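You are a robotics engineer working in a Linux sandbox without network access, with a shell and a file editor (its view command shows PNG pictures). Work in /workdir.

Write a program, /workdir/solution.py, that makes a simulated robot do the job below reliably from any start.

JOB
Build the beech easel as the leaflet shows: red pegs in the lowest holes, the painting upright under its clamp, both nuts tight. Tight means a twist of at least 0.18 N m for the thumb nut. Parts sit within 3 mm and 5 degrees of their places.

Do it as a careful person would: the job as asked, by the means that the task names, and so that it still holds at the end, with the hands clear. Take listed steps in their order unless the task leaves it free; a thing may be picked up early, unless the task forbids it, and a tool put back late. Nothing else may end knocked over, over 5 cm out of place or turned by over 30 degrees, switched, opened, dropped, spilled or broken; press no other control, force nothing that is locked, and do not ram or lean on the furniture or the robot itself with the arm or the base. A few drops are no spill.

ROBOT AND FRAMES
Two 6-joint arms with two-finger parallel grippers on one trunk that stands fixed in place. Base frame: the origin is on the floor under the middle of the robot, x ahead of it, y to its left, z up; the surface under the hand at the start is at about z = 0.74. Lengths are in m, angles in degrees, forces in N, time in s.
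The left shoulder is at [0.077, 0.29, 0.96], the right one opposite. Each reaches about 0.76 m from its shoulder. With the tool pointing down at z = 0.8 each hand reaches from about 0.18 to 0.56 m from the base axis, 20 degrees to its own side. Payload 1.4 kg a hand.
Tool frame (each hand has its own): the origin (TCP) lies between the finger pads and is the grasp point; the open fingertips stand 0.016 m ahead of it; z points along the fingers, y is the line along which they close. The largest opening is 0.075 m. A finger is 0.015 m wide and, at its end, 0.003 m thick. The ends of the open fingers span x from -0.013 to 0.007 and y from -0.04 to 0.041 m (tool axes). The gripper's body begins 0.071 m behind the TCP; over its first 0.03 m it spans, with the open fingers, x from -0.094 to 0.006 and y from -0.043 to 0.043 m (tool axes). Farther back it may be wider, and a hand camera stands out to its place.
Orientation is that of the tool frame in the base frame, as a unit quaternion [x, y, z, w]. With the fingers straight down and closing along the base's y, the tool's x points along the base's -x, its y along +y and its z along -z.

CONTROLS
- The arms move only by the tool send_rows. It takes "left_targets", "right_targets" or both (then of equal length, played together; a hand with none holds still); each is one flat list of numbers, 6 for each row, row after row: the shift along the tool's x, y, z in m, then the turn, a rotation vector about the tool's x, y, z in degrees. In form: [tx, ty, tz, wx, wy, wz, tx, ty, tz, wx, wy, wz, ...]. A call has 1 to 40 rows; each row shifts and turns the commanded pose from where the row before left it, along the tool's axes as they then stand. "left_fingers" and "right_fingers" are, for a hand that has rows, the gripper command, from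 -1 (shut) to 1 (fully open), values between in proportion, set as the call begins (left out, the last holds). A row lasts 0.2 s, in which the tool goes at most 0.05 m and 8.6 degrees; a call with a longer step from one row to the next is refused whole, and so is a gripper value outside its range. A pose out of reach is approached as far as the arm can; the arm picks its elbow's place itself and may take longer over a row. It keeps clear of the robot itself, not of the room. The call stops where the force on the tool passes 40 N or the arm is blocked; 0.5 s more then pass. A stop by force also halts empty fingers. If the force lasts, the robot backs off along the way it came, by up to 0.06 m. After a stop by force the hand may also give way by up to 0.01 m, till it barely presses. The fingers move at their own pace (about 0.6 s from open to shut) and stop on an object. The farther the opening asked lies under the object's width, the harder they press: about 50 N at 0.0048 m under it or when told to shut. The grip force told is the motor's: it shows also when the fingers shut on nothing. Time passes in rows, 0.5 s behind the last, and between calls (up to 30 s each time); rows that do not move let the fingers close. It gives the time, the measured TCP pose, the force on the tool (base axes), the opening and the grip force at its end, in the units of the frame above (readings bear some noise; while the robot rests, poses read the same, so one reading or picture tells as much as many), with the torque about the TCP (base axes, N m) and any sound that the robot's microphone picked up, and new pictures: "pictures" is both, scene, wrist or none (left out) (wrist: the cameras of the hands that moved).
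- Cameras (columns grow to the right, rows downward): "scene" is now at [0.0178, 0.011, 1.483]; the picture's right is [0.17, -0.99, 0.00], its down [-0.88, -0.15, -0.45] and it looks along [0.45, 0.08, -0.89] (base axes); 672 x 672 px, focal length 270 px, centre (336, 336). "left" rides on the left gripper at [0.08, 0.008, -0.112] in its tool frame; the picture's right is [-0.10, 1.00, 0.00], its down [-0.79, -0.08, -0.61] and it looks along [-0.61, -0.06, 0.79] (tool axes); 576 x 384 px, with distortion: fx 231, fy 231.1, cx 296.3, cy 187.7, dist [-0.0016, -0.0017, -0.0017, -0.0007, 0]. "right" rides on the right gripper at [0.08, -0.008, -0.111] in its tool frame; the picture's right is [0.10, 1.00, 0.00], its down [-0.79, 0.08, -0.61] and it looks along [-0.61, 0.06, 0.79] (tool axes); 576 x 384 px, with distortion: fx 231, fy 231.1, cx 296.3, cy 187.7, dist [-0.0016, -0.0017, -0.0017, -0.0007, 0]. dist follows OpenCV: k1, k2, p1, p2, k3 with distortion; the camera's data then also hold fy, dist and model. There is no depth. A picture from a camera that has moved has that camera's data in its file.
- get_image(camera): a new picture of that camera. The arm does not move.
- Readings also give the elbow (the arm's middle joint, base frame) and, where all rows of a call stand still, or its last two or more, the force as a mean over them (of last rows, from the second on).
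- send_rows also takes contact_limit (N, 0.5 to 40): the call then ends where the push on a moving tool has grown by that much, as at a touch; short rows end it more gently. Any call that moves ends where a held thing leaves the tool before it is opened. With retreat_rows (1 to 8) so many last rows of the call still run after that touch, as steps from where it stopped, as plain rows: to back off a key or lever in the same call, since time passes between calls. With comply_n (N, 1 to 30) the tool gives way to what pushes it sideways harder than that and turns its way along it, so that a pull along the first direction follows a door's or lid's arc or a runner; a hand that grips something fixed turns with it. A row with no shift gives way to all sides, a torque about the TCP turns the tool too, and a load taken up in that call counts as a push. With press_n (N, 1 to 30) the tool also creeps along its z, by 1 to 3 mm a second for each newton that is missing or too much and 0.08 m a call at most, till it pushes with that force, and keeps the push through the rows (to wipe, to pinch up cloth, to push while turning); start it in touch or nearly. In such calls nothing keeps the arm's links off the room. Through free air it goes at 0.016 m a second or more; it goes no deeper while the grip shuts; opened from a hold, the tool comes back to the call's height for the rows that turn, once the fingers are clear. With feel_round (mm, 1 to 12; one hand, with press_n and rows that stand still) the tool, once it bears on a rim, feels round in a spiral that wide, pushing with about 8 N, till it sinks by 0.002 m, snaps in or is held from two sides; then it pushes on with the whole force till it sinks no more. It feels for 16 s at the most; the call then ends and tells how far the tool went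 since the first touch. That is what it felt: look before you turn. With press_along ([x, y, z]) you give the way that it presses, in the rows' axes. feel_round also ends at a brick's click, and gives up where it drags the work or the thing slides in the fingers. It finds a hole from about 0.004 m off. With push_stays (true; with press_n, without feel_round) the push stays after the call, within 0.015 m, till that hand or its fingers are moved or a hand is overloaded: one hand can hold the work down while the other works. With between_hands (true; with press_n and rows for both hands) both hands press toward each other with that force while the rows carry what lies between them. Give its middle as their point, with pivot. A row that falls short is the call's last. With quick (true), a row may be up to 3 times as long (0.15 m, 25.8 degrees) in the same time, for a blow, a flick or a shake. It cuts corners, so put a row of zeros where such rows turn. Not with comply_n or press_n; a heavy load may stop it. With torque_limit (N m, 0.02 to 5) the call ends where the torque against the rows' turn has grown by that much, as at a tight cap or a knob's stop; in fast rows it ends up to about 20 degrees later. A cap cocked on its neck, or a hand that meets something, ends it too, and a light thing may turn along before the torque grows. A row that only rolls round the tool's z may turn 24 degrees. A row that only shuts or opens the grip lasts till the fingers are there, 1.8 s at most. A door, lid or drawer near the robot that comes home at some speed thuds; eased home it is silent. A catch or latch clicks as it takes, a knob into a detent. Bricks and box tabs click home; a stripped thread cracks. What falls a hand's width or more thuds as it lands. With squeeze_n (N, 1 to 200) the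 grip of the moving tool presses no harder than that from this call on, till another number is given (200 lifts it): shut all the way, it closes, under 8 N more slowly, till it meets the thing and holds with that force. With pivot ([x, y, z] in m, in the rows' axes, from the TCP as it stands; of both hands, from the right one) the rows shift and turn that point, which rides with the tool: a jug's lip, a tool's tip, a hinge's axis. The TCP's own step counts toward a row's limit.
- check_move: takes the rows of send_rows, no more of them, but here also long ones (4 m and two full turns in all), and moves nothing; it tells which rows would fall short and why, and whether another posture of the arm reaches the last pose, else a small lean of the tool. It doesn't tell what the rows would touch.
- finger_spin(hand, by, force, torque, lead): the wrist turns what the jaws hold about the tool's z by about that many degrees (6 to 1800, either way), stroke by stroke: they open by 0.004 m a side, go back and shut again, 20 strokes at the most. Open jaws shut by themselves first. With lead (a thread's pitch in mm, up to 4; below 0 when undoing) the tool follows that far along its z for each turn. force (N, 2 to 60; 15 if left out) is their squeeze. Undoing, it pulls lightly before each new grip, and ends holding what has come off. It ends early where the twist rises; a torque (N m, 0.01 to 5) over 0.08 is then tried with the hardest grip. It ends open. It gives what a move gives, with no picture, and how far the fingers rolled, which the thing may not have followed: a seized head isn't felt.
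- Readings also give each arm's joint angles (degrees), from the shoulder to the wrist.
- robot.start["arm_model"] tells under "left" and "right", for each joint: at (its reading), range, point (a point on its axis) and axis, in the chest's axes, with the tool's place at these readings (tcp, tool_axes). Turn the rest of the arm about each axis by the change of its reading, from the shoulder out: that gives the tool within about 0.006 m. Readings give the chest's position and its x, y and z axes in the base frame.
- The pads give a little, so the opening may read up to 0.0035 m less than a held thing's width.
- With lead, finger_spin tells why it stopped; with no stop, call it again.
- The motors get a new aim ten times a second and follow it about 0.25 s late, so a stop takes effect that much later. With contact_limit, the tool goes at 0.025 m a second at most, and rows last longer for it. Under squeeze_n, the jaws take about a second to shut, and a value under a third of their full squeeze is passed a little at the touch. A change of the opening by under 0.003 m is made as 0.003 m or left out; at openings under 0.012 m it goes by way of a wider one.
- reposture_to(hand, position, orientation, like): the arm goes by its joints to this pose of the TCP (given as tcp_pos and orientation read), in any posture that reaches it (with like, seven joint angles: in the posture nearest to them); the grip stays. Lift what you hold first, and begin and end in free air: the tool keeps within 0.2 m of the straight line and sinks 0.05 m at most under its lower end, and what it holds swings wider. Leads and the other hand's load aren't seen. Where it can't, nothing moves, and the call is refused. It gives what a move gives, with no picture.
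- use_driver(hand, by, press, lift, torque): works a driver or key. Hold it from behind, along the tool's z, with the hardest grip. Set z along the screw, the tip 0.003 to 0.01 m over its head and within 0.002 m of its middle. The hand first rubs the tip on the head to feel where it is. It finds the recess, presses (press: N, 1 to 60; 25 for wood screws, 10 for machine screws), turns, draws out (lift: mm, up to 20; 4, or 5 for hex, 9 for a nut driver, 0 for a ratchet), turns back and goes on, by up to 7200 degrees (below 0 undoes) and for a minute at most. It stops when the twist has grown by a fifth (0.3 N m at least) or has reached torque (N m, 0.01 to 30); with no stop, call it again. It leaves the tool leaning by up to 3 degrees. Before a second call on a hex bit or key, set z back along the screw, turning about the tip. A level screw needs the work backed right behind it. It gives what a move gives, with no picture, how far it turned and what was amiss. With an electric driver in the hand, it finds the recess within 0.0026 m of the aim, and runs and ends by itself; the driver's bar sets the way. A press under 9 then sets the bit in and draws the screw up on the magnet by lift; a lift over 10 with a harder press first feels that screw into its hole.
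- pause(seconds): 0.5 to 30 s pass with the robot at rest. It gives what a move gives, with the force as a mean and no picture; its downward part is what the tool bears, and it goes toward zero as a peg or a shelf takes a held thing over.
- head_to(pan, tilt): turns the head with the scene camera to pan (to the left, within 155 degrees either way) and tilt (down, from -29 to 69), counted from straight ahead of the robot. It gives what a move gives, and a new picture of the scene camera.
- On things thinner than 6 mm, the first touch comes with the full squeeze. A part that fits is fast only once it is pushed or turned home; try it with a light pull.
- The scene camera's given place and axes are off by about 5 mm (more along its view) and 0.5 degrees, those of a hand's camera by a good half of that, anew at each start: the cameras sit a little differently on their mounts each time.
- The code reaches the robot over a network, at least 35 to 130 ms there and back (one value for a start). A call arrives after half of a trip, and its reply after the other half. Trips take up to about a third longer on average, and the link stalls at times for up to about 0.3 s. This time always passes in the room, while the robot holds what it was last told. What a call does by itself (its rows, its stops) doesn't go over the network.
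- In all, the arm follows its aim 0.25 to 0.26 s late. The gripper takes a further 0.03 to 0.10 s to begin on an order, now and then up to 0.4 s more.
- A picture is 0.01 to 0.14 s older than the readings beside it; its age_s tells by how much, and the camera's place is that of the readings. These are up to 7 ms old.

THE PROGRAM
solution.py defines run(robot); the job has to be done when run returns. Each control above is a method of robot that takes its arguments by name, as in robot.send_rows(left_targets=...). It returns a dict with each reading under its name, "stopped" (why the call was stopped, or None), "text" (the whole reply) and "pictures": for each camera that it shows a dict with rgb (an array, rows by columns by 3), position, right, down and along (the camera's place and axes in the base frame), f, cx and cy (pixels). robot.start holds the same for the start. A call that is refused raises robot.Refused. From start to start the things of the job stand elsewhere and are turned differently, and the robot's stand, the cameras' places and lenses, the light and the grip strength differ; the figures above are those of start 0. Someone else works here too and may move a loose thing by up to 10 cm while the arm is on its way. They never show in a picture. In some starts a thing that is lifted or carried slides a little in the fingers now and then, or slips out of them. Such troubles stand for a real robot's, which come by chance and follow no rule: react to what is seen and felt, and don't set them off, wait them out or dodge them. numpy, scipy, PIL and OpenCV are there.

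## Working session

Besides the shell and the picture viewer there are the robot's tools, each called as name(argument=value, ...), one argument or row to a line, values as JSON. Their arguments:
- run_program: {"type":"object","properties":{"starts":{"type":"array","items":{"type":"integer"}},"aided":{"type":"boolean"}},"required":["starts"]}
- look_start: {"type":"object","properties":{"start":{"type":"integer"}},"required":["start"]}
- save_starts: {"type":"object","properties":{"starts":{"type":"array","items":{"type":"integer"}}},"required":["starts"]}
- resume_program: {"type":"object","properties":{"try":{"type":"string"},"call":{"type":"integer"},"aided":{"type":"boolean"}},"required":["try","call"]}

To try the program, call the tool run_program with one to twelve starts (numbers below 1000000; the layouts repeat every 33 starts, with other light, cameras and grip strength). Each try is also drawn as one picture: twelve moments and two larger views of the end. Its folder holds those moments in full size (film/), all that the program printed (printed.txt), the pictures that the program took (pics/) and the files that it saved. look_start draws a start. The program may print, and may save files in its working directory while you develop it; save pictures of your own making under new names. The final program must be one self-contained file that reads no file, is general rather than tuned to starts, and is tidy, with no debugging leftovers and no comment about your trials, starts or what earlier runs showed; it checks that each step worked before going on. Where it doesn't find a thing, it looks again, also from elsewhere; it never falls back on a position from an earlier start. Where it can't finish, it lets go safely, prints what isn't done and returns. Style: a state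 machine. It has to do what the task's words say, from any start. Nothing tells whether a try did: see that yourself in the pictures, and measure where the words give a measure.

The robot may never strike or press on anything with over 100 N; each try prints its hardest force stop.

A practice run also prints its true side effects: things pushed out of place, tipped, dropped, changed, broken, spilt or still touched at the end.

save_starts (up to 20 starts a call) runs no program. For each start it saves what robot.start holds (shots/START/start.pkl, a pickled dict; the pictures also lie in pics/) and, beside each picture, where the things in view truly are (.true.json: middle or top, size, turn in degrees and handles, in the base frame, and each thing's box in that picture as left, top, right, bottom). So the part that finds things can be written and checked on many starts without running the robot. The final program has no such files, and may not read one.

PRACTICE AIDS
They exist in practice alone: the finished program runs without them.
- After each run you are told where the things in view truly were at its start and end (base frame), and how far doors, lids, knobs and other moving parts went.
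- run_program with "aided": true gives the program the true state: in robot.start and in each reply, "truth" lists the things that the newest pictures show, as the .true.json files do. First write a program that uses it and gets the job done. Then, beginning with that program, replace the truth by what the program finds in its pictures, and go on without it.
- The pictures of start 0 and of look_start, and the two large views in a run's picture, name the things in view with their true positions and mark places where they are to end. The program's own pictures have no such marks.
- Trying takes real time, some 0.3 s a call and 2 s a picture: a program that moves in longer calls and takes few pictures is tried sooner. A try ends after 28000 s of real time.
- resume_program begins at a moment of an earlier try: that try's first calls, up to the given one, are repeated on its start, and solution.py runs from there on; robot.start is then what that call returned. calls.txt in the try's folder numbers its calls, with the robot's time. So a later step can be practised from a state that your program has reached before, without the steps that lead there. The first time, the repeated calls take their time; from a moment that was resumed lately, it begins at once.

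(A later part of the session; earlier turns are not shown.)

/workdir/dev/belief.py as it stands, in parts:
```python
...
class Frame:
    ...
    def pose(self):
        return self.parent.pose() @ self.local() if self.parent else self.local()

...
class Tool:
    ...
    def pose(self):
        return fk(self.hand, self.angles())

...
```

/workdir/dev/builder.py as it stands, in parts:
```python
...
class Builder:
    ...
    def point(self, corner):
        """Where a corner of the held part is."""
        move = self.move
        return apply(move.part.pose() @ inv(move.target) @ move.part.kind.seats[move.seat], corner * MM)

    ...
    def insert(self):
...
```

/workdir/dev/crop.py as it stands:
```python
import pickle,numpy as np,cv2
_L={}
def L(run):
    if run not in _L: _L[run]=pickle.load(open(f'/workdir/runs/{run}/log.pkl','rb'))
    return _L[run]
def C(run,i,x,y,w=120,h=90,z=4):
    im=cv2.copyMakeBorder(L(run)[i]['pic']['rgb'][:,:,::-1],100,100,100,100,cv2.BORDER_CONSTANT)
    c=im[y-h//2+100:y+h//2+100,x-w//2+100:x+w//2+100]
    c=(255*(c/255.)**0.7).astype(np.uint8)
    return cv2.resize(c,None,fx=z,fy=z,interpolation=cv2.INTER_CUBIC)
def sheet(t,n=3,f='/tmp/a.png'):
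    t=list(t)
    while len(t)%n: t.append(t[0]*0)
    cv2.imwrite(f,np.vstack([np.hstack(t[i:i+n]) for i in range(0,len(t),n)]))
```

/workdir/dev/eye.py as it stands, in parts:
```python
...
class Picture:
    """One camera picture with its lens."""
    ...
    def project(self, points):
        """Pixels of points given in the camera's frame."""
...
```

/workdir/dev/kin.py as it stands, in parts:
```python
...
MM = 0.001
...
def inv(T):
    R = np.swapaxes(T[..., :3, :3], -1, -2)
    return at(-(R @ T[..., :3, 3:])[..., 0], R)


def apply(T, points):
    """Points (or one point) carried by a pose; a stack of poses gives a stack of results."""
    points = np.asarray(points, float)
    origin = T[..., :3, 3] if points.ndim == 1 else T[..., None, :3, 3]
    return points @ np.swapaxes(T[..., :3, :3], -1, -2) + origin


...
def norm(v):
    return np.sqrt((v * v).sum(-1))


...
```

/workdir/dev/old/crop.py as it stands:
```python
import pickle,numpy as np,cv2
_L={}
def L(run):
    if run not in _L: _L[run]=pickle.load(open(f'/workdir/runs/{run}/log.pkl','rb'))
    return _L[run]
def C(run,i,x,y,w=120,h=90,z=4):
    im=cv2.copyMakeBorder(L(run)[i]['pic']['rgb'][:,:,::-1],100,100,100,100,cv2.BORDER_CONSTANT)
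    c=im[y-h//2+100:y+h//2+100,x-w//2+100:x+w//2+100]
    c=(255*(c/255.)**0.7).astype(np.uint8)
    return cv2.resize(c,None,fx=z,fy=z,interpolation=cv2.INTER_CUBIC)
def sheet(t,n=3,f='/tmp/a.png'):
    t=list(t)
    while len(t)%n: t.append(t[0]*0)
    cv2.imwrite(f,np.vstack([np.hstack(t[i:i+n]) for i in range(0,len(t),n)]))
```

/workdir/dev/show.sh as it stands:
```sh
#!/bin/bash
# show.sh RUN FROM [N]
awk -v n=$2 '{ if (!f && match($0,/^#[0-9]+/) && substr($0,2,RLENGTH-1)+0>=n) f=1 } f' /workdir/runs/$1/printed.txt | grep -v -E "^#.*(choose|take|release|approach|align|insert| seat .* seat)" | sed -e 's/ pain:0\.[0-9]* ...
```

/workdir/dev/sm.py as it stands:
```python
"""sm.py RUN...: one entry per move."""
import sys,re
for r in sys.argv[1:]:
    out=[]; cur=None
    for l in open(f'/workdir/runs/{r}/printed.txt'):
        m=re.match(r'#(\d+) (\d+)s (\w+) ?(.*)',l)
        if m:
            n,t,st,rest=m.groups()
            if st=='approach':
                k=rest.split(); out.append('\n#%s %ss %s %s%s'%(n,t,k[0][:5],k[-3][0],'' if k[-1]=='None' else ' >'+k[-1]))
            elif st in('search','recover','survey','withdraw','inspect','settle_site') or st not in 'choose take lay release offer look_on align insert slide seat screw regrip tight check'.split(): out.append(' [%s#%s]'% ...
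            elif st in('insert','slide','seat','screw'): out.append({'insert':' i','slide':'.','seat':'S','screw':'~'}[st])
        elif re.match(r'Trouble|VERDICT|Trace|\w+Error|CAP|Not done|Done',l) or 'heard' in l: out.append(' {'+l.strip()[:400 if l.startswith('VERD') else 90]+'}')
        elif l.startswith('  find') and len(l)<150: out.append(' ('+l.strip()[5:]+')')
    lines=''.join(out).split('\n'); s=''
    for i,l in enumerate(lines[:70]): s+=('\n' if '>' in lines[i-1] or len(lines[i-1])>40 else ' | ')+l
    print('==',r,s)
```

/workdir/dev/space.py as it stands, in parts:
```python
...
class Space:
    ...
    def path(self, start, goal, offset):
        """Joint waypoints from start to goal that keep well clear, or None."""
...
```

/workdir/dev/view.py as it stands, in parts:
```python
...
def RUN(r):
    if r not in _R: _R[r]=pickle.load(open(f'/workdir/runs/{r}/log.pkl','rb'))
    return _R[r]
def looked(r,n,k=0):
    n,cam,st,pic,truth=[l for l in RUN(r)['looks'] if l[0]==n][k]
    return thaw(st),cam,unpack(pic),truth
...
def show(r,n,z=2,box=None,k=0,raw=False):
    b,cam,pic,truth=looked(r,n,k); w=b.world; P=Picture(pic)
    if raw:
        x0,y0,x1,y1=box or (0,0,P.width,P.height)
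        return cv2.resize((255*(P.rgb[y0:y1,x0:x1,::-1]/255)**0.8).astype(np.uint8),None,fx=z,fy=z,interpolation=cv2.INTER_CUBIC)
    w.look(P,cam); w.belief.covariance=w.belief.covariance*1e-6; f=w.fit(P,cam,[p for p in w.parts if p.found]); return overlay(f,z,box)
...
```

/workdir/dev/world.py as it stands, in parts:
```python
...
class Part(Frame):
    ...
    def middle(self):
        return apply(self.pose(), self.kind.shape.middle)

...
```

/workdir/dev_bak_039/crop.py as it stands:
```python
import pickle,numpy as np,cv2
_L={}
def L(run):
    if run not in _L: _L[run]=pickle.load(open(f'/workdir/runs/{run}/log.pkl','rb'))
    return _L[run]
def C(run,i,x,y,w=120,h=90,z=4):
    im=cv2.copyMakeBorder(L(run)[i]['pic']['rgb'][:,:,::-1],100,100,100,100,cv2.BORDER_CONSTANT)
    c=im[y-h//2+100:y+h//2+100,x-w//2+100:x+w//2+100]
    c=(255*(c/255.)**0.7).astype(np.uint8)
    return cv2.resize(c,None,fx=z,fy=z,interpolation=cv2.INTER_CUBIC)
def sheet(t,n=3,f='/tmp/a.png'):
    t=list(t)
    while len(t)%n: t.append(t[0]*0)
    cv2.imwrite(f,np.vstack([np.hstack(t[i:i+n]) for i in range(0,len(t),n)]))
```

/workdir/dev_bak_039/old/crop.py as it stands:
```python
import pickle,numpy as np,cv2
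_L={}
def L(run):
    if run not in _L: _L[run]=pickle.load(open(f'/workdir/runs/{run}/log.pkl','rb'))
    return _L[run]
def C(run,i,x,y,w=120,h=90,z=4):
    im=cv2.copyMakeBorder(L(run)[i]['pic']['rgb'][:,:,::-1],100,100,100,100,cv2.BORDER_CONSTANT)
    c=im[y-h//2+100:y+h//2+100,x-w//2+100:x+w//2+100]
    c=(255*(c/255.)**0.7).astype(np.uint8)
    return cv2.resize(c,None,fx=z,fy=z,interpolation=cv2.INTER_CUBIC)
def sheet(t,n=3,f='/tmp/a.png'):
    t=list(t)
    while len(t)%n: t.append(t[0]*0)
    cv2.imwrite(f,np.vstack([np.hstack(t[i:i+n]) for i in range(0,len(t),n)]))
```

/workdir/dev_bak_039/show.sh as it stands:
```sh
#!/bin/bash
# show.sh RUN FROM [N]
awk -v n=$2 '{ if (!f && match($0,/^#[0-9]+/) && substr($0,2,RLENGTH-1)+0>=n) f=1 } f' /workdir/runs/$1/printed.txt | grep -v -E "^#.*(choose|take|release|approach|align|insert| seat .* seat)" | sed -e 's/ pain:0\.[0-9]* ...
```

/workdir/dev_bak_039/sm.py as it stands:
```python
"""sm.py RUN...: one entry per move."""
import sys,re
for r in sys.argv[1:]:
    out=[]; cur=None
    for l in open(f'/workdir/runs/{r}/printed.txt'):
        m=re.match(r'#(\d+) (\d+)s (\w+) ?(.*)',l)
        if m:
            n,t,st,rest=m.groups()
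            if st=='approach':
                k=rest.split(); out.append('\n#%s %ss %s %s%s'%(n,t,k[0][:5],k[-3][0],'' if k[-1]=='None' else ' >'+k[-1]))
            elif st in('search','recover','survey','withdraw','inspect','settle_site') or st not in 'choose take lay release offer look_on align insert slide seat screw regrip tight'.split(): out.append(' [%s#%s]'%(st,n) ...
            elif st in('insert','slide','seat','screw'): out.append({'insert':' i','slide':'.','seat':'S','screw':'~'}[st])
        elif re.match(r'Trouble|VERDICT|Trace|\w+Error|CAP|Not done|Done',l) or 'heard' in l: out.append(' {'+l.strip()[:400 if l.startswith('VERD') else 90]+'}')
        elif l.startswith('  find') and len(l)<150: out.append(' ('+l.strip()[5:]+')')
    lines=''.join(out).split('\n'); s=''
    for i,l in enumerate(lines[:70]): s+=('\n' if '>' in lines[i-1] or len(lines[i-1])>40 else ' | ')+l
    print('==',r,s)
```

run_program(
  starts=[1,4,5,17],
  aided=true,
)

```text
start 1: the program ran to its end; ended at 3835 s after 606 calls; force stops 0; side effects: none; picture: runs/039_start1/film.png
truly, at the start (base frame, m): easel sill middle [0.465, 0.065, 0.754], turned 43.0 degrees; easel foot middle [0.406, 0.19, 0.754], turned -100.0 degrees; easel foot middle [0.389, -0.092, 0.754], turned -63.0 degrees; dipper rail middle [0.191, 0.054, 0.754], turned -76.0 degrees; dipper cup middle [0.293, -0.179, 0.757], turned 167.0 degrees; easel upright middle [0.411, 0.25, 0.752], turned -90.0 degrees; ledge peg middle [0.278, 0.145, 0.748], turned -90.0 degrees; easel upright middle [0.396, 0.285, 0.752], turned -90.0 degrees; ledge peg middle [0.212, 0.226, 0.748], turned -68.0 degrees; easel ledge middle [0.452, -0.194, 0.751], turned -176.0 degrees; small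 canvas painting middle [0.476, 0.45, 0.79], turned -14.0 degrees; canvas clamp middle [0.436, -0.335, 0.751], turned 136.0 degrees; head rail middle [0.455, 0.391, 0.746], turned 4.0 degrees; thumb nut middle [0.259, -0.381, 0.749], turned 100.0 degrees; thumb nut middle [0.303, 0.087, 0.749], turned 176.0 degrees; leaflet middle [0.691, -0.045, 0.873], turned -82.0 degrees
truly, at the end (base frame, m): easel sill middle [0.28, -0.13, 0.754], turned -98.0 degrees; easel foot middle [0.341, -0.083, 0.754], turned 82.0 degrees; easel foot middle [0.326, -0.192, 0.754], turned 83.0 degrees; dipper rail middle [0.191, 0.054, 0.754], turned -76.0 degrees; dipper cup middle [0.248, -0.3, 0.757], turned 152.0 degrees; easel upright middle [0.411, 0.25, 0.752], turned -90.0 degrees; ledge peg middle [0.278, 0.145, 0.748], turned -90.0 degrees; easel upright middle [0.396, 0.285, 0.752], turned -90.0 degrees; ledge peg middle [0.212, 0.226, 0.748], turned -68.0 degrees; easel ledge middle [0.524, -0.2, 0.751], turned 80.0 degrees; small canvas painting middle [0.476, 0.45, 0.79], turned -14.0 degrees; canvas clamp middle [0.436, -0.335, 0.751], turned 136.0 degrees; head rail middle [0.455, 0.391, 0.746], turned 4.0 degrees; thumb nut middle [0.259, -0.381, 0.749], turned 100.0 degrees; thumb nut middle [0.303, 0.087, 0.749], turned 176.0 degrees
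ll [ 1. -6.  0.]
  look#582  
  find left dipp:LOST
#582 3664s choose 
#582 3664s search dipper rail left seat None
  eye2#584  
  find scene dipp:0.97@[0.19 0.05] up[0 0 1] upri:0.97@[0.4  0.28] up[ 0 -1  0]
#584 3675s choose 
#584 3675s approach dipper rail left seat None
  look#585 dipp:0.81 err [ 2.3 -0.7 -0.1] sill [ 1. -6.  0.]
  look#585  
  find left dipp:LOST
#585 3687s choose 
#585 3687s search dipper rail left seat None
  eye2#587  
  find scene dipp:0.97@[0.19 0.05] up[0 0 1] upri:0.97@[0.4  0.28] up[ 0 -1  0]
#587 3697s choose 
#587 3697s approach dipper rail left seat None
  look#588 dipp:0.81 err [ 2.2 -0.5 -0.1] sill [ 1. -6.  0.]
  look#588  
  find left dipp:LOST
#588 3709s choose 
#588 3709s search dipper rail left seat None
  eye2#590  
  find scene dipp:0.97@[0.19 0.05] up[0 0 1] upri:0.97@[0.4  0.28] up[ 0 -1  0]
#590 3720s choose 
#590 3720s approach dipper rail left seat None
  look#591 dipp:0.80 err [ 2.5 -0.8 -0.1] sill [ 1. -6.  0.]
  look#591  
  find left dipp:LOST
#591 3732s choose 
#591 3732s search dipper rail left seat None
  eye2#593  
  find scene dipp:0.97@[0.19 0.05] up[0 0 1] upri:0.97@[0.4  0.28] up[ 0 -1  0]
#593 3742s choose 
#593 3742s approach dipper rail left seat None
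  look#594 dipp:0.79 err [ 2.3 -0.8 -0.2] sill [ 1. -6.  0.]
  look#594  
  find left dipp:LOST
#594 3754s choose 
#594 3754s search dipper rail left seat None
  eye2#596  
  find scene dipp:0.97@[0.19 0.05] up[0 0 1] upri:0.97@[0.4  0.28] up[ 0 -1  0]
#596 3765s choose 
#596 3765s approach dipper rail left seat None
  look#597 dipp:0.82 err [ 2.4 -0.6 -0.2] sill [ 1. -6.  0.]
  look#597  
  find left dipp:LOST
#597 3777s choose 
#597 3777s search dipper rail left seat None
  eye2#599  
  find scene dipp:0.97@[0.19 0.05] up[0 0 1] upri:0.96@[0.4  0.28] up[ 0 -1  0]
#599 3788s choose 
#599 3788s approach dipper rail left seat None
  look#600 dipp:0.80 err [ 2.3 -0.7 -0.2] sill [ 1. -6.  0.]
  look#600  
  find left dipp:LOST
#600 3800s choose 
#600 3800s search dipper rail left seat None
  eye2#602  
  find scene dipp:0.97@[0.19 0.05] up[0 0 1] upri:0.97@[0.4  0.28] up[ 0 -1  0]
#602 3810s choose 
#602 3810s approach dipper rail left seat None
  look#603 dipp:0.80 err [ 2.3 -0.7 -0.2] sill [ 1. -6.  0.]
  look#603  
  find left dipp:LOST
#603 3823s choose 
#603 3823s search dipper rail left seat None
  eye2#605  
  find scene dipp:0.97@[0.19 0.05] up[0 0 1] upri:0.97@[0.4  0.28] up[ 0 -1  0]
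#605 3833s choose 
CAP
VERDICT foot -1,-1,0 | foot 1,-1,0

start 4: the program ran to its end; ended at 923 s after 384 calls; force stops 0; side effects: ea tray is still touched; picture: runs/039_start4/film.png
truly, at the start (base frame, m): easel sill middle [0.597, -0.085, 0.754], turned -110.0 degrees; easel foot middle [0.503, 0.067, 0.754], turned 100.0 degrees; easel foot middle [0.45, -0.229, 0.754], turned -124.0 degrees; dipper rail middle [0.303, -0.104, 0.754], turned -87.0 degrees; dipper cup middle [0.255, -0.224, 0.757], turned -88.0 degrees; easel upright middle [0.496, 0.135, 0.752], turned -93.0 degrees; ledge peg middle [0.302, 0.033, 0.748], turned -101.0 degrees; easel upright middle [0.53, 0.19, 0.752], turned -86.0 degrees; ledge peg middle [0.382, 0.057, 0.748], turned -86.0 degrees; easel ledge middle [0.582, -0.339, 0.751], turned 178.0 degrees; small canvas painting middle [0.549, 0.259, 0.79], turned -6.0 degrees; canvas clamp middle [0.44, -0.085, 0.751], turned -29.0 degrees; head rail middle [0.322, 0.274, 0.746], turned 110.0 degrees; thumb nut middle [0.386, -0.398, 0.749], turned 50.0 degrees; thumb nut middle [0.325, -0.365, 0.749], turned -4.0 degrees
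truly, at the end (base frame, m): easel sill middle [0.389, -0.416, 0.754], turned -146.0 degrees; easel foot middle [0.405, -0.341, 0.754], turned -145.0 degrees; easel foot middle [0.314, -0.402, 0.754], turned -148.0 degrees; dipper rail middle [0.359, -0.182, 0.791], turned -111.0 degrees; dipper cup middle [0.255, -0.224, 0.757], turned -88.0 degrees; easel upright middle [0.496, 0.135, 0.752], turned -93.0 degrees; ledge peg middle [0.302, 0.033, 0.748], turned -101.0 degrees; easel upright middle [0.53, 0.19, 0.752], turned -86.0 degrees; ledge peg middle [0.382, 0.057, 0.748], turned -86.0 degrees; easel ledge middle [0.527, -0.467, 0.751], turned -140.0 degrees; small canvas painting middle [0.549, 0.259, 0.79], turned -6.0 degrees; canvas clamp middle [0.44, -0.085, 0.751], turned -29.0 degrees; head rail middle [0.322, 0.274, 0.746], turned 110.0 degrees; thumb nut middle [0.405, -0.54, 0.749], turned 50.0 degrees; leaflet middle [0.781, 0.019, 0.873], turned -86.0 degrees
0.59 err [-3.1 -1.6  0.8] sill [-16.  -9.  -0.]
   #348 r0 SEEN h=34.3  at 1 -8.1 21.6 / -0.3 -7.3 -0.9  F 0 -1 2
#348 849s withdraw dipper rail right seat 0
#349 853s offer dipper rail right seat 0
#349 853s align dipper rail right seat 0
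  look#351 dipp:0.58 upri:0.40 err [-3.5 -2.   1.1] sill [-16. -10.  -0.]
  eye2#352 dipp:0.51 err [-3.8 -3.6  1. ] sill [-16. -11.  -0.]
#352 858s insert dipper rail right seat 0
   #354 r1 4 -6 33 / 0 12 0  at 3.3 -5.3 34.7 / 1.9 10.5 0.3  F -1 1 -3
   #357 r1 4 -6 27.1 / 0 12 0  at 3.4 -6.6 27.7 / 0.4 11.2 0  F -0 -0 -0
   #360 r1 -4 -6 27.1 / 0 12 0  at -1.6 -6.1 27.2 / 1.4 10.3 -0.2  F 0 -1 -0
   #362 r1 -3.5 -6 18 / 0 8 0  at -4.6 -5.3 19.2 / 2.1 9.5 -0.1  F -0 1 -1
  look#363 dipp:0.63 upri:0.34 pain:0.36 head:0.38 err [-3.5 -1.4  0.5] sill [-17. -10.  -0.]
  eye2#364 dipp:0.53 err [-3.8 -1.3  0.4] sill [-17. -10.  -0.]
   #364 r1 SEEN h=31.0  at 0.9 -4.2 26.6 / 1.4 2.5 0.5  F -1 1 -1
#364 882s withdraw dipper rail right seat 0
#365 887s offer dipper rail right seat 0
#365 887s align dipper rail right seat 0
  look#367 dipp:0.61 err [-4.3 -1.5  1.2] sill [-17.  -9.  -0.]
  eye2#368 dipp:0.49 err [-4.5 -1.5  0.9] sill [-17.  -9.  -0.]
#368 892s insert dipper rail right seat 0
   #370 r0 -4 -6 33 / -0 -12 -0  at -5.3 -5.7 33.5 / -0.8 -11.3 0.3  F 0 -0 -1
   #371 r0 -4 -6 27.1 / -0 -12 -0  at -4.4 -5.9 27 / -1 -11.9 0.2  F 0 -1 -1
   #373 r0 4 -6 27.1 / -0 -12 -0  at 3.1 -6.4 27.3 / -0.2 -11.7 0.3  F 1 0 -1
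   #375 r0 3.5 -6 18 / -0 -8 -0  at -7 -4.2 26.4 / 2.1 -7.5 0.6  F 1 -1 4
  look#376 dipp:0.66 err [-3.8 -1.7  0.7] sill [-17.  -9.  -0.]
  eye2#377 dipp:0.56 err [-3.9 -1.7  0.5] sill [-17.  -9.  -0.]
   #377 r0 SEEN h=38.8  at -5.5 -5 26.3 / 1.7 -7.2 0.4  F 2 -1 3
#377 910s withdraw dipper rail right seat 0
Trouble: the dipper rail does not go in.
#378 913s recover dipper rail right seat 0
  look#380 dipp:0.64 err [-4.2 -1.6  0.7] sill [-17.  -9.  -0.]
#380 916s lay dipper rail right seat None
  #381 right hand out of reach, approached as far as the arm can: row 15 (row 15: the arm would meet the other arm; short by 0.007 m and 2.0 degrees)
Trouble: the right arm stopped: out of reach.
#381 922s recover dipper rail right seat None
  REFUSED reposture_to it found no way there; nothing moved
  #383 right hand out of reach, approached as far as the arm can: row 1 (row 1: the arm would meet the other arm; short by 0.01 m and 1.0 degrees)
Trouble: the right arm stopped: out of reach.
VERDICT foot 1,0,0 | foot -2,0,0

start 5: the program ran to its end; ended at 2505 s after 1005 calls; force stops 0; side effects: ea nut0 is still touched; picture: runs/039_start5/film.png
truly, at the start (base frame, m): easel sill middle [0.407, -0.035, 0.754], turned 49.0 degrees; easel foot middle [0.387, 0.123, 0.754], turned -102.0 degrees; easel foot middle [0.558, 0.078, 0.754], turned -27.0 degrees; dipper rail middle [0.276, -0.018, 0.754], turned -94.0 degrees; dipper cup middle [0.353, -0.294, 0.757], turned -133.0 degrees; easel upright middle [0.468, 0.191, 0.752], turned -88.0 degrees; ledge peg middle [0.296, 0.23, 0.748], turned -74.0 degrees; easel upright middle [0.53, 0.232, 0.752], turned -90.0 degrees; ledge peg middle [0.261, 0.162, 0.748], turned -92.0 degrees;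 easel ledge middle [0.525, -0.239, 0.751], turned 19.0 degrees; small canvas painting middle [0.341, 0.348, 0.79], turned -8.0 degrees; canvas clamp middle [0.47, -0.402, 0.751], turned 25.0 degrees; head rail middle [0.563, 0.315, 0.746], turned 1.0 degrees; thumb nut middle [0.526, -0.101, 0.749], turned 2.0 degrees; thumb nut middle [0.383, -0.159, 0.749], turned -32.0 degrees
truly, at the end (base frame, m): easel sill middle [0.272, -0.127, 0.754], turned 84.0 degrees; easel foot middle [0.319, -0.187, 0.754], turned 85.0 degrees; easel foot middle [0.331, -0.075, 0.754], turned 85.0 degrees; dipper rail middle [0.409, -0.139, 0.758], turned 84.0 degrees; dipper cup middle [0.353, -0.294, 0.757], turned -133.0 degrees; easel upright middle [0.304, -0.184, 0.87], turned -96.0 degrees; easel upright middle [0.316, -0.073, 0.869], turned -98.0 degrees; easel ledge middle [0.319, -0.13, 0.807], turned 84.0 degrees; small canvas painting middle [0.333, -0.129, 0.861], turned 83.0 degrees; canvas clamp middle [0.321, -0.13, 0.917], turned 84.0 degrees; head rail middle [0.312, -0.127, 0.974], turned -96.0 degrees; thumb nut middle [0.318, -0.072, 0.989], turned 85.0 degrees; thumb nut middle [0.306, -0.183, 0.99], turned 128.0 degrees
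t right seat 1
   turn #934 h=2.4 turned 1111 late 0 T 0.03 F [-1.5, -3.2, 1.2]
#934 2358s regrip nut right seat 1
  look#937 nut:0.54 nut:0.17 err [ 0.3 -1.9  0.4] sill [-0.  2.  1.]
  eye2#938 nut:0.54 err [ 0.3 -1.4  0.7] sill [0. 3. 1.]
  settle 2.0 1.1 [-0.5  0.3  0.9 -0.   0.4 -0.1]
#939 2370s screw nut right seat 1
   turn #941 h=2.3 turned 1267 late 0 T 0.08 F [-2.1, -3.8, 0.6]
#941 2377s regrip nut right seat 1
  look#944 nut:0.57 nut:0.21 err [-0.5 -1.7  0.3] sill [-0.  3.  1.]
  eye2#945 nut:0.59 err [-0.2 -1.2  0.3] sill [0. 3. 1.]
  settle 0.7 [-0.1  0.2  0.6  0.2  0.2 -0.1]
#945 2385s screw nut right seat 1
   turn #947 h=2.1 turned 1422 late 0 T 0.05 F [-2.8, -2.4, 0.4]
#947 2394s regrip nut right seat 1
  look#950 nut:0.53 nut:0.21 err [ 0.  -1.5 -0.1] sill [1. 3. 1.]
  eye2#951 nut:0.51 err [ 0.4 -1.3 -0.1] sill [0. 3. 1.]
  settle 1.1 [ 0.3  0.4  1.   0.   0.2 -0.1]
#951 2402s screw nut right seat 1
   turn #953 h=1.7 turned 1578 late 0 T 0.08 F [-3.2, -3.4, 1.9]
#953 2412s regrip nut right seat 1
  look#956 nut:0.53 nut:0.22 err [-0.  -1.7  0.4] sill [0. 2. 1.]
  eye2#957 nut:0.59 err [ 0.1 -1.1  0.5] sill [0. 2. 1.]
  settle 0.8 [ 0.4  0.6  0.2 -0.   0.2 -0. ]
#957 2420s screw nut right seat 1
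   turn #959 h=1.1 turned 1733 late 0 T 0.09 F [-2.5, -3.5, 0.8]
#959 2429s regrip nut right seat 1
  look#962 nut:0.49 nut:0.18 err [-0.2  0.1 -0.1] sill [2. 2. 1.]
  eye2#963 nut:0.64 err [-0.1 -0.4  0.1] sill [1. 2. 1.]
  settle 1.5 0.6 [-0.3  0.3  0.3 -0.3  0.1 -0.1]
#964 2440s screw nut right seat 1
   turn #966 h=0.5 turned 1889 late 0 T 0.07 F [-2.5, -3.8, 1.8]
#966 2448s regrip nut right seat 1
  look#969 nut:0.51 nut:0.18 err [-0.  -2.2  0.2] sill [-1.  2.  1.]
  eye2#970 nut:0.70 err [-0.  -1.1  0.6] sill [0. 3. 1.]
  settle 1.7 1.6 1.5 [-0.9 -0.6  0.4  0.3  0.9 -0. ]
#972 2461s screw nut right seat 1
#987 2479s regrip nut right seat 1
  look#990 nut:0.49 nut:0.28 err [ 1.  -1.1 -0.3] sill [0. 2. 1.]
  eye2#991 nut:0.76 err [ 0.4 -1.1  0.3] sill [1. 3. 1.]
  settle 1.4 [ 0.8 -0.4  0.9  0.2  0.3  0.2]
#991 2488s screw nut right seat 1
   turn #1002 h=-1.1 turned 2221 late 1 T 0.13 F [-2.5, -3.2, 16.1]
   turn #1003 h=-0.9 turned 2221 late 1 T 0.27 F [-1.7, -2.9, 14.9]
   turn #1004 h=-1.5 turned 2221 late 1 T 0.40 F [-0.4, -1.7, 19.7]
#1004 2505s tight nut right seat 1
CAP
VERDICT foot 1,0,0 | foot 2,0,0 | dipp 2,0,1 | upri 3,-1,2 | upri 2,-2,1 | ledg 2,-1,-2 t2 | pain 4,-3,-3 t2 | clam 2,-3,-1 t2 | head 4,-3,0 | nut 4,-4,-1 | nut 4,-3,0

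start 17: the program ran to its end; ended at 1550 s after 564 calls; force stops 0; side effects: ea peg0 is still touched; picture: runs/039_start17/film.png
truly, at the start (base frame, m): easel sill middle [0.509, 0.05, 0.754], turned 23.0 degrees; easel foot middle [0.667, -0.053, 0.754], turned -176.0 degrees; easel foot middle [0.532, -0.166, 0.754], turned 86.0 degrees; dipper rail middle [0.462, -0.09, 0.754], turned -175.0 degrees; dipper cup middle [0.426, -0.26, 0.757], turned -149.0 degrees; easel upright middle [0.558, 0.161, 0.752], turned -107.0 degrees; ledge peg middle [0.357, 0.106, 0.748], turned -97.0 degrees; easel upright middle [0.553, 0.266, 0.752], turned -96.0 degrees; ledge peg middle [0.394, 0.264, 0.748], turned -82.0 degrees; easel ledge middle [0.555, -0.245, 0.751], turned 0.0 degrees; small canvas painting middle [0.691, 0.378, 0.79], turned -14.0 degrees; canvas clamp middle [0.568, -0.399, 0.751], turned 1.0 degrees; head rail middle [0.443, 0.398, 0.746], turned 125.0 degrees; thumb nut middle [0.444, -0.379, 0.749], turned -43.0 degrees; thumb nut middle [0.337, -0.078, 0.749], turned -137.0 degrees
truly, at the end (base frame, m): easel sill middle [0.449, 0.327, 0.754], turned 24.0 degrees; easel foot middle [0.478, 0.398, 0.754], turned -155.0 degrees; easel foot middle [0.375, 0.352, 0.754], turned -155.0 degrees; dipper rail middle [0.391, 0.451, 0.758], turned -156.0 degrees; dipper cup middle [0.426, -0.26, 0.757], turned -149.0 degrees; easel upright middle [0.485, 0.382, 0.868], turned -155.0 degrees; ledge peg middle [0.462, 0.438, 0.87], turned -154.0 degrees; easel upright middle [0.383, 0.337, 0.868], turned -154.0 degrees; ledge peg middle [0.379, 0.345, 0.79], turned -153.0 degrees; easel ledge middle [0.555, -0.245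, 0.751], turned 0.0 degrees; small canvas painting middle [0.691, 0.378, 0.79], turned -14.0 degrees; canvas clamp middle [0.568, -0.399, 0.751], turned 1.0 degrees; head rail middle [0.57, 0.265, 0.746], turned 20.0 degrees; thumb nut middle [0.444, -0.379, 0.749], turned -43.0 degrees; masking tape roll middle [0.875, 0.5, 0.752], turned -90.0 degrees
. 0. 0.]
#529 1425s insert peg left seat 0
   #531 r0 -0 -24 -2.2 / -15 0 0  at 0.5 -24.7 -1.4 / -13.8 0.3 0.2  F 0 1 1
   #533 r0 -0 -20.3 -2.2 / -15 0 0  at 0 -21.9 -3.1 / -14.6 0.2 0.1  F 2 -0 -0
   #535 r0 0 -18 2.5 / -15 0 0  at -0.6 -20.3 1.1 / -12.7 0.4 0.3  F 1 -1 -1
   #536 r0 0 -16 2 / -7.5 0 0  at -0.4 -19.3 2.1 / -7.9 0.1 0.4  F 2 -0 1
   #537 r0 0 -13 0.5 / 0 0 0  at -3.4 -16.7 -0.9 / -0.5 0.1 0.2  F -3 -3 -1
  look#538 pain:0.27 err [ 0.8  0.8 -1.6] sill [ 4. -0.  0.]
  eye2#539 pain:0.29 err [-0.5  0.2 -1.5] sill [ 4. -0.  0.]
   #539 r0 SEEN h=21.6  at -3.5 -21.5 -2 / -0.6 0.1 1.4  F -2 -2 -1
#539 1446s withdraw peg left seat 0
#540 1453s offer peg left seat 0
#540 1453s align peg left seat 0
  look#542 peg:0.32 ledg:0.38 pain:0.22 err [ 0.3  0.7 -1.2] sill [ 4. -0.  0.]
  eye2#543 pain:0.27 err [ 0.3  0.7 -1.2] sill [ 4. -0.  0.]
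#543 1457s insert peg left seat 0
   #546 r1 -2.2 -24 -0 / 0 0 15  at -2.8 -24.1 -0.7 / -0.5 0.2 15  F -0 -1 -1
   #547 r1 -2.2 -20.3 -0 / 0 0 15  at -2.4 -20.7 -0.3 / -0.4 0.1 14.6  F 1 0 -0
   #548 r1 2.5 -18 0 / 0 0 15  at 1.6 -18.4 0.1 / 0.1 -1.4 14.8  F -0 -1 -1
   #549 r1 2 -16 0 / 0 0 7.5  at 1.4 -18 -1.3 / -0.2 -0 7.8  F 2 1 -2
   #550 r1 0.5 -13 0 / 0 0 0  at -1.4 -17.8 -0.7 / -0.5 0.3 0.4  F 2 -0 -0
  look#551 ledg:0.39 pain:0.27 head:0.37 err [ 0.5  1.3 -1.1] sill [4. 0. 0.]
  eye2#552 pain:0.28 err [ 0.5  1.2 -1.1] sill [4. 0. 0.]
   #552 r1 SEEN h=21.3  at -2.9 -21.3 -1.6 / -0.7 0.5 0.9  F 1 -0 -0
#552 1477s withdraw peg left seat 0
Trouble: the peg does not go in.
#553 1484s recover peg left seat 0
  look#555 upri:0.31 pain:0.31 head:0.26 err [ 0.4  1.1 -1.5] sill [4. 0. 0.]
#555 1487s lay peg left seat None
Trouble: no free way for the left arm.
#555 1487s recover peg left seat None
  look#557 pain:0.25 err [ 1.1  1.  -1. ] sill [4. 0. 0.]
#557 1502s lay peg left seat None
Trouble: no free way for the left arm.
#557 1502s recover peg left seat None
  look#559 peg:0.39 pain:0.27 err [ 0.9  1.1 -0.9] sill [4. 0. 0.]
#559 1515s lay peg left seat None
Trouble: no free way for the left arm.
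#559 1515s recover peg left seat None
  look#561 peg:0.33 err [ 1.1  1.2 -1.3] sill [4. 0. 0.]
#561 1529s lay peg left seat None
Trouble: no free way for the left arm.
#561 1529s recover peg left seat None
  look#563 peg:0.33 err [ 1.   1.1 -1.1] sill [4. 0. 0.]
#563 1542s lay peg left seat None
Trouble: no free way for the left arm.
VERDICT foot 1,0,0 | foot 1,0,0 | dipp 3,1,1 | upri 1,1,-1 | upri 0,0,-1 | peg 1,0,0
```

```bash
cd /workdir; python3 dev/sm.py 039_start4 039_start5 039_start17 | cut -c1-500; python3 dev/sm.py 039_start1 | head -12 | cut -c1-400
```

```text
== 039_start4 
 [survey#0] (scene foot:0.97@[ 0.45 -0.24] up[0 0 1] upri:0.92@[0.49 0.12] up[ 0 -1  0] peg:0.97@[0.38 0.04] up[0 0 1] nut:0.97@[ 0.32 -0.38] up[0 0 1]) [settle_site#5]
#5 13s ledge r | #16 64s nut r | #26 92s nut r | #37 117s sill r >0
#49 153s foot r >1 {Trouble: the right arm stopped: stopped in row 9 (right hand): the held thing left the too} [recover#55] [search#57] (scene foot:0.92@[ 0.42 -0.33] up[0 0 1])
#59 182s foot r (right foot:0.87@[ 0.44 -0.34] up[0 0 1])
#70 212s foot r >1 i i.S
#115 319s foot r | #126 352s foot r >0 {Trouble: the right arm stopped: stopped in row 5 (right hand): the held thing left the too} [recover#134] [search#136] (scene foot:0.97@[ 0.55 -0.23] up[0 0 1])
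#138 385s foot r >0 (right foot:0.88@[ 0.47 -0.25] up[0 0 1])
#140 396s foot r >0 {Trouble: the right arm stopped: stopped in row 5 (right hand): the held thing left the too} [recover#145] [search#147] (scene foot:0.98@[ 0.48 -0.26] up[0 0 1])
#149 419s foot r >0 i i i i i i [withdraw#240] i i.S [let_go#273]
#279 696s dippe r >0 i [withdraw#303] i [withdraw#319] i [withdraw#333] i [withdraw#348] i [withdraw#364] i [withdraw#377] {Trouble: the dipper rail does not go in.} [recover#378] {Trouble: the right arm stopped: out of reach.} [recover#381] {Trouble: the right arm stopped: out of reach.} {VERDICT foot 1,0,0 | foot -2,0,0}
== 039_start5 
 [survey#0] (scene foot:0.96@[0.39 0.12] up[0 0 1] upri:0.92@[0.48 0.19] up[ 0 -1  0] peg:0.98@[0.27 0.16] up[0 0 1] nut:0.97@[ 0.39 -0.16] up[0 0 1]) [settle_site#5]
#5 13s dippe r | #15 68s nut r | #26 98s sill r >0
#36 127s foot r >0 i i i i.S
#95 265s foot r | #106 294s foot r >1 i i.S
#151 408s dippe r >0 i [withdraw#170] i [withdraw#183] i [withdraw#196] i [withdraw#211] i [withdraw#223] i i i.S
#272 656s uprig l | #284 696s uprig r >0 i.S
#315 783s uprig l | #326 821s uprig r >1 i.S
#360 914s peg l | #371 944s peg r >0 i.S
#401 1034s peg l | #412 1062s peg l >1 i.S
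#442 1143s ledge r >0 {Trouble: the ledge is not rightly between the fingers.} [recover#446] [search#449] (scene ledg:0.97@[ 0.56 -0.15] up[0 0 1])
#451 1170s ledge r | #462 1198s ledge r >0 i [withdraw#480] i i.........S
#525 1335s paint l | #536 1370s paint r >0 i [withdraw#562] i [withdraw#576] i [withdraw#590] i.S
#614 1544s clamp r >0 {Trouble: the right arm stopped: stopped in row 6 (right hand): the held thing left the too} [recover#621] [search#623] (scene clam:0.97@[ 0.48 -0.38] up[0 0 1])
#625 1574s clamp r >0 i i...S [retake#656].S [retake#670].S
#683 1705s head l | #695 1744s head r >0 i.S
#717 1806s nut r >0 i~~~~~~~~~~~~
#853 2144s nut r >1
#861 2164s nut r >1 {Trouble: the fingers do not get round the nut.} [recover#869] [search#871]
#873 2190s nut r >1 i~~~~~~~~~~~~~~ {CAP} {VERDICT foot 1,0,0 | foot 2,0,0 | dipp 2,0,1 | upri 3,-1,2 | upri 2,-2,1 | ledg 2,-1,-2 t2 | pain 4,-3,-3 t2 | clam 2,-3,-1 t2 | head 4,-3,0 | nut 4,-4,-1 | nut 4,-3,0}
== 039_start17 
 [survey#0] [settle_site#5] | #5 12s uprig l | #16 66s peg l | #26 94s head l | #36 122s sill l >0
#48 159s foot r | #60 199s foot l >1 i i i i i.S
#127 350s foot r [rake#130] [search#134] (scene foot:0.97@[ 0.59 -0.05] up[0 0 1])
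#137 387s foot r | #148 430s foot l >0 i [withdraw#172] i i.S
#204 565s dippe l >0 i [withdraw#227] i [withdraw#241] i i i i.S
#310 814s uprig l >1 i.S
#346 916s uprig l | #356 945s uprig l >0 i.S
#388 1039s peg l >1 i.S
#421 1137s peg r | #433 1174s peg l >0 i [withdraw#458] i [withdraw#471] i [withdraw#485] i [withdraw#499] i [withdraw#513] i [withdraw#525] i [withdraw#539] i [withdraw#552] {Trouble: the peg does not go in.} [recover#553] {Trouble: no free way for the left arm.} [recover#555] {Trouble: no free way for the left arm.} [recover#557] {Trouble: no free way for the left arm.} [recover#559] {Trouble: no free way for the left arm.} [recover#561] {Trouble: no free way for the left arm.} {VERDICT foot 1
== 039_start1 
 [survey#0] (scene dipp:LOST) [search#5] (left dipp:0.87@[0.19 0.05] up[0 0 1]) (scene upri:0.96@[0.39 0.28] up[ 0 -1  0]) [settle_site#8]
#8 36s foot r | #18 88s ledge r | #28 118s cup r | #40 152s sill l >0
#56 203s foot r >0 i i i.S
#105 320s foot l | #116 359s foot r >1 i i.S
#157 459s dippe l (left dipp:LOST) [search#158] (scene dipp:LOST upri:0.97@[0.4  0.28] up[ 0 -1  0]) (scene dipp:LOST) (left dipp:LOST) (left dipp:LOST) (right dipp:0.90@[0.19 0.05] up[0 0 1])
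#165 515s dippe l (left dipp:LOST) [search#166] (scene dipp:LOST upri:0.97@[0.4  0.28] up[ 0 -1  0]) (scene dipp:0.96@[0.19 0.05] up[0 0 1])
#168 534s dippe l (left dipp:LOST) [search#169] (scene dipp:LOST upri:0.97@[0.4  0.28] up[ 0 -1  0]) (scene dipp:LOST) (left dipp:LOST) (left dipp:LOST) (right dipp:0.90@[0.19 0.05] up[0 0 1])
#176 597s dippe l (left dipp:LOST) [search#177] (scene dipp:0.96@[0.19 0.05] up[0 0 1] upri:0.97@[0.4  0.28] up[ 0 -1  0] peg:0.95@[0.22 0.22] up[0 0 1])
#179 616s dippe l (left dipp:LOST) [search#180] (scene dipp:0.97@[0.19 0.05] up[0 0 1] upri:0.96@[0.4  0.28] up[ 0 -1  0])
#182 639s dippe l (left dipp:LOST) [search#183] (scene dipp:0.96@[0.19 0.05] up[0 0 1] upri:0.97@[0.4  0.28] up[ 0 -1  0])
#185 662s dippe l (left dipp:LOST) [search#186] (scene dipp:0.96@[0.19 0.05] up[0 0 1] upri:0.97@[0.4  0.28] up[ 0 -1  0])
```

```bash
cd /workdir; dev/show.sh 039_start5 151 112 | sed -e 's/ sill \[.*//'
```

```text
  look#152 dipp:0.76 err [-3.2 -0.7  0. ]
  look#153 dipp:0.81 err [-3.2 -0.7  0. ]
  settle 1.0 [-0.4  0.8 -0.3  0.1  0.2  0. ]
  look#156 dipp:0.79 err [-3.  -0.5  0.7]
#156 422s offer dipper rail right seat 0
  look#158 dipp:0.69 head:0.36 err [-0.4 -0.2  0.3]
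#158 435s look_on dipper rail right seat 0
  eye2#159 dipp:0.77 err [-0.5 -0.9 -0.2]
  look#161 dipp:0.77 err [-0.3 -0.1 -0.1]
  eye2#162 dipp:0.71 err [-0.5 -0.2  0.1]
   #164 r0 -4 -6 33 / -0 -12 -0  at -3.6 -5.3 33 / -0.3 -12.4 0.1  F 1 0 1
   #165 r0 -4 -6 27.1 / -0 -12 -0  at -4.9 -5.4 27.2 / -1.2 -12.4 -0  F 1 -1 -1
   #166 r0 4 -6 27.1 / -0 -12 -0  at 3 -5.6 27.2 / -1.8 -11.7 -0.1  F -1 -2 -1
   #168 r0 3.5 -6 18 / -0 -8 -0  at 1.6 -5.1 22 / -0.2 -7.9 0.1  F -1 1 3
  look#169 dipp:0.76 err [-0.  -0.6 -0.1]
  eye2#170 dipp:0.66 err [-0.2 -0.7  0.1]
   #170 r0 SEEN h=36.1  at 1.8 -5.9 22.6 / -0.2 -7.8 -0.3  F -0 0 2
#170 463s withdraw dipper rail right seat 0
#171 466s offer dipper rail right seat 0
  look#173 dipp:0.77 err [ 0.7 -0.4  0.2]
  eye2#174 dipp:0.76 err [ 0.7 -0.4  0.3]
   #176 r0 -4 -6 33 / -0 -12 -0  at -4.6 -5.5 32.7 / 0 -11.9 -0  F -1 -1 -0
   #177 r0 -4 -6 27.1 / -0 -12 -0  at -4.4 -5.1 27.5 / -0.7 -12.3 0.1  F 1 -0 -0
   #179 r0 4 -6 27.1 / -0 -12 -0  at 3.2 -6 27.5 / -1.5 -11.3 0.3  F -0 1 -1
   #181 r0 3.5 -6 18 / -0 -8 -0  at 1.2 -6.7 22 / -0.6 -7.9 -0.1  F -1 0 2
  look#182 dipp:0.78 err [ 0.2 -0.5  0.1]
  eye2#183 dipp:0.63 err [ 0.1 -0.4  0.2]
   #183 r0 SEEN h=36.0  at 2.4 -7 22.4 / -0.7 -7.8 -0.4  F 0 -1 2
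#183 485s withdraw dipper rail right seat 0
#184 488s offer dipper rail right seat 0
  look#186 dipp:0.75 err [0.5 0.  1.1]
  eye2#187 dipp:0.80 err [ 0.1 -0.5  1. ]
   #189 r0 -4 -6 33 / -0 -12 -0  at -4.5 -6.5 32.3 / -0.2 -11.9 -0  F 1 1 -1
   #190 r0 -4 -6 27.1 / -0 -12 -0  at -4.6 -5.9 27.3 / -0.9 -12.2 0  F -1 -1 -1
   #192 r0 4 -6 27.1 / -0 -12 -0  at 3.4 -6.2 27.3 / -1.5 -11.7 -0.1  F -0 -1 -2
   #194 r0 3.5 -6 18 / -0 -8 -0  at 1.6 -6.3 22.3 / -0.3 -8 -0.1  F -0 1 3
  look#195 dipp:0.76 err [-0.  -0.5  0.2]
  eye2#196 dipp:0.64 err [-0.2 -0.5  0.3]
   #196 r0 SEEN h=36.4  at 2.3 -5.8 22.6 / -0.2 -8 -0.6  F -0 0 2
#196 507s withdraw dipper rail right seat 0
#197 510s offer dipper rail right seat 0
  look#199 dipp:0.75 err [ 0.4 -0.4  0.8]
  eye2#200 dipp:0.74 err [ 0.4 -0.4  0.8]
   #202 r0 -4 -6 33 / -0 -12 -0  at -3.9 -6.9 32.9 / -0.8 -12.8 0.4  F -0 -0 -1
   #204 r0 -4 -6 27.1 / -0 -12 -0  at -4 -6.2 27.1 / -1.5 -13.1 0.1  F -0 -1 -0
   #207 r0 4 -6 27.1 / -0 -12 -0  at 2.8 -6 27 / -1.9 -12.7 0.4  F 0 1 -1
   #209 r0 3.5 -6 18 / -0 -8 -0  at 1.8 -6 21.9 / -0.4 -8 -0  F -0 -2 4
  look#210 dipp:0.76 err [-0.1 -1.1  0.9]
  eye2#211 dipp:0.63 err [-0.1 -1.1  1. ]
   #211 r0 SEEN h=35.8  at 2.8 -5.7 22.1 / -0.4 -7.9 -0.3  F -0 -0 3
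#211 532s withdraw dipper rail right seat 0
#212 535s offer dipper rail right seat 0
  look#214 dipp:0.77 err [0.2 0.1 0.8]
  eye2#215 dipp:0.77 err [ 0.2 -0.6  0.8]
   #217 r0 -4 -6 33 / -0 -12 -0  at -3.5 -6.2 33 / -0.8 -12 0.1  F -0 -0 -2
   #218 r0 -4 -6 27.1 / -0 -12 -0  at -4.5 -5.6 27.5 / -1.6 -12 0.2  F -1 -1 -0
   #219 r0 4 -6 27.1 / -0 -12 -0  at 2.9 -6 27.3 / -2.3 -11.1 -0  F 0 -1 0
   #221 r0 3.5 -6 18 / -0 -8 -0  at 0.9 -6.9 22.2 / -0.3 -7.9 -0.2  F -0 -2 4
  look#222 dipp:0.76 upri:0.33 err [-0.3 -1.2 -0.1]
  eye2#223 dipp:0.64 err [-0.3 -1.1 -0. ]
   #223 r0 SEEN h=35.9  at 2.1 -6.3 22.4 / -0.2 -7.8 -0.4  F -0 -1 2
#223 553s withdraw dipper rail right seat 0
#224 556s offer dipper rail right seat 0
  look#226 dipp:0.76 err [ 0.7 -0.5 -0.1]
  eye2#227 dipp:0.61 err [ 0.7 -0.6 -0.1]
   #228 r1 4 -6 33 / 0 12 0  at 4.6 -6.1 33.7 / -1.5 13.8 -0.2  F -0 1 -1
   #230 r1 4 -6 27.1 / 0 12 0  at 3.6 -5.6 27.6 / -1.2 12 -0  F -0 0 0
   #233 r1 -4 -6 27.1 / 0 12 0  at -2.6 -4.5 27.5 / -0.1 11.7 0.1  F -0 -1 1
   #235 r1 -3.5 -6 18 / 0 8 0  at -2 -3.8 18.8 / 0.2 8.8 -0  F 1 -1 1
  look#236 dipp:0.77 err [ 0.1 -0.1 -0.2]
  eye2#237 dipp:0.64 err [-0.  -0.2 -0.2]
   #237 r1 SEEN h=33.0  at -2.4 -3.6 21.1 / 0.2 6.9 0.2  F 2 -1 -1
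  look#239 dipp:0.77 err [ 0.2 -0.3  0.6]
  eye2#240 dipp:0.64 err [-0.8 -0.1  0.5]
   #242 r1 0 -6 17 / 0 8 0  at -1.9 -4.3 18.3 / -1.5 11.1 0  F -1 -1 0
   #244 r1 5 -6 17 / 0 7 0  at 4.4 -5.9 17 / 0.1 7.1 -0.3  F 0 0 -1
   #245 r1 5 -6 16 / 0 1 0  at 5.8 -5.1 20.2 / -0 0.8 -0.2  F -0 1 3
   #248 r1 -7 -6 15 / 0 0 0  at -4.5 -5.6 13.8 / -0.3 -0.3 0.3  F -0 1 0
   #249 r1 -6 -6 13 / -0 -4 -0  at -2.8 -5.6 17.6 / -0.2 -4.7 0.2  F -1 1 1
   #250 r1 0 -6 14 / -0 -4 -0  at -1.8 -5.8 14.6 / -1.2 -2.3 -0.2  F 1 0 0
  look#251 dipp:0.74 err [ 1.1 -1.3 -0. ]
  eye2#252 dipp:0.61 err [ 0.5 -1.2  0.3]
   #252 r1 SEEN h=12.3  at -0.5 -2.2 12.3 / -0.6 -0 0.2  F 1 -0 -1
  look#254 dipp:0.71 err [ 0.3 -0.8  0.5]
  eye2#255 dipp:0.60 err [ 0.2 -0.7  0.5]
   #256 r1 0 -3.5 15.2 / -15 0 0  at 0.6 -3.1 14.3 / -13.9 -1.5 0.1  F 0 -1 -1
   #257 r1 0 -3.5 10.5 / -15 0 0  at -0.5 -3.3 10.6 / -15.7 -0.3 -0.1  F -0 0 -2
   #260 r1 0 4 10.5 / -15 0 0  at 0.7 0.6 10.3 / -14.1 -1.9 -0.2  F -0 -0 -1
   #262 r1 0 3.5 5.7 / -12 0 0  at 1 0.2 7.5 / -12.4 -0.1 -0.3  F -0 -1 0
   #263 r1 0 1 3 / 0 0 0  at 0.3 1.2 1.4 / 0.1 -0.3 -0.1  F 1 -0 -2
  look#264 dipp:0.76 err [-0.  -0.5  0.3]
  eye2#265 dipp:0.64 err [-0.2 -0.7  0.4]
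   #265 r1 SEEN h=1.7  at -0.1 0.4 1.5 / 0.1 -0.2 0.3  F -0 -0 -2
#265 630s slide dipper rail right seat 0
  look#266 dipp:0.76 err [-0.9  0.1 -0. ]
  eye2#267 dipp:0.62 err [-1. -0.  0.]
   #267 r1 SEEN h=0.1  at -0 0.1 0 / -0 -0.1 -0  F -0 1 2
  look#270 dipp:0.79 err [-0.8  0.1 -0.2]
#270 638s check dipper rail right seat 0
  eye2#271 dipp:0.68 err [-0.9 -0.  -0.1]
  look#273 upri:0.84 err [ 0.3 -0.3  0.4]
  look#274 upri:0.83 err [ 0.3 -0.3  0.4]
  settle 1.6 0.3 [ 0.1 -0.1 -0.2  0.2 -0.  -0. ]
  settle 0.8 [-0.7 -0.   0.3 -0.2 -0.  -0. ]
  look#278 upri:0.91 err [ 0.4 -0.9  1.1]
#278 670s lay upright left seat None
  look#279 upri:0.88 err [ 0.2 -0.2  0.5]
  look#283 upri:0.93 err [ 0.5 -0.3  0.2]
  look#285 upri:0.91 err [ 0.2 -0.4  0.2]
  look#286 upri:0.93 err [ 0.1 -0.4  0.2]
  settle 0.8 [-0.   0.4  0.7  0.1 -0.3  0. ]
  look#289 upri:0.95 err [-0.6 -0.9  0.9]
```

```bash
cd /workdir/dev; cat > /tmp/v.py <<'E'
import sys; sys.path.insert(0,'/workdir/dev')
from view import *
# v.py RUN n[:raw] ... : crops round the joint of the held part
r=sys.argv[1]; ims=[]
for a in sys.argv[2:]:
    a=a.split(':'); n=int(a[0]); b,cam,pic,truth=looked(r,n); m=b.move; P=Picture(pic); k=m.part.kind
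    p=b.point(k.mouth/MM) if m.seat is not None else m.part.middle()
    if 'c' in a and b.route: p=b.point(b.route[0].corner)
    if 'm' in a: p=m.part.middle()
    c=apply(inv(b.world.cameras[cam].pose()),p); px=P.project(c[None])[0].astype(int)
    size=[float(x) for x in a[1:] if x[0].isdigit()]; s=int((size[0] if size else 50)*MM*231/norm(c))
    x0,y0=np.clip(px[0]-s,0,P.width-2*s),np.clip(px[1]-s*3//4,0,P.height-2*(s*3//4))
    x0,y0=max(x0,0),max(y0,0)
    ims.append(cv2.resize(show(r,n,600/(2*s),(x0,y0,min(x0+2*s,P.width),min(y0+2*(s*3//4),P.height)),raw='o' not in a),(600,450)))
sheet(ims,min(len(ims),2))
E
python3 /tmp/v.py 039_start5 169:c:60 170:c:50 237:c:50 236:c:60
```

```text
(no output)
```

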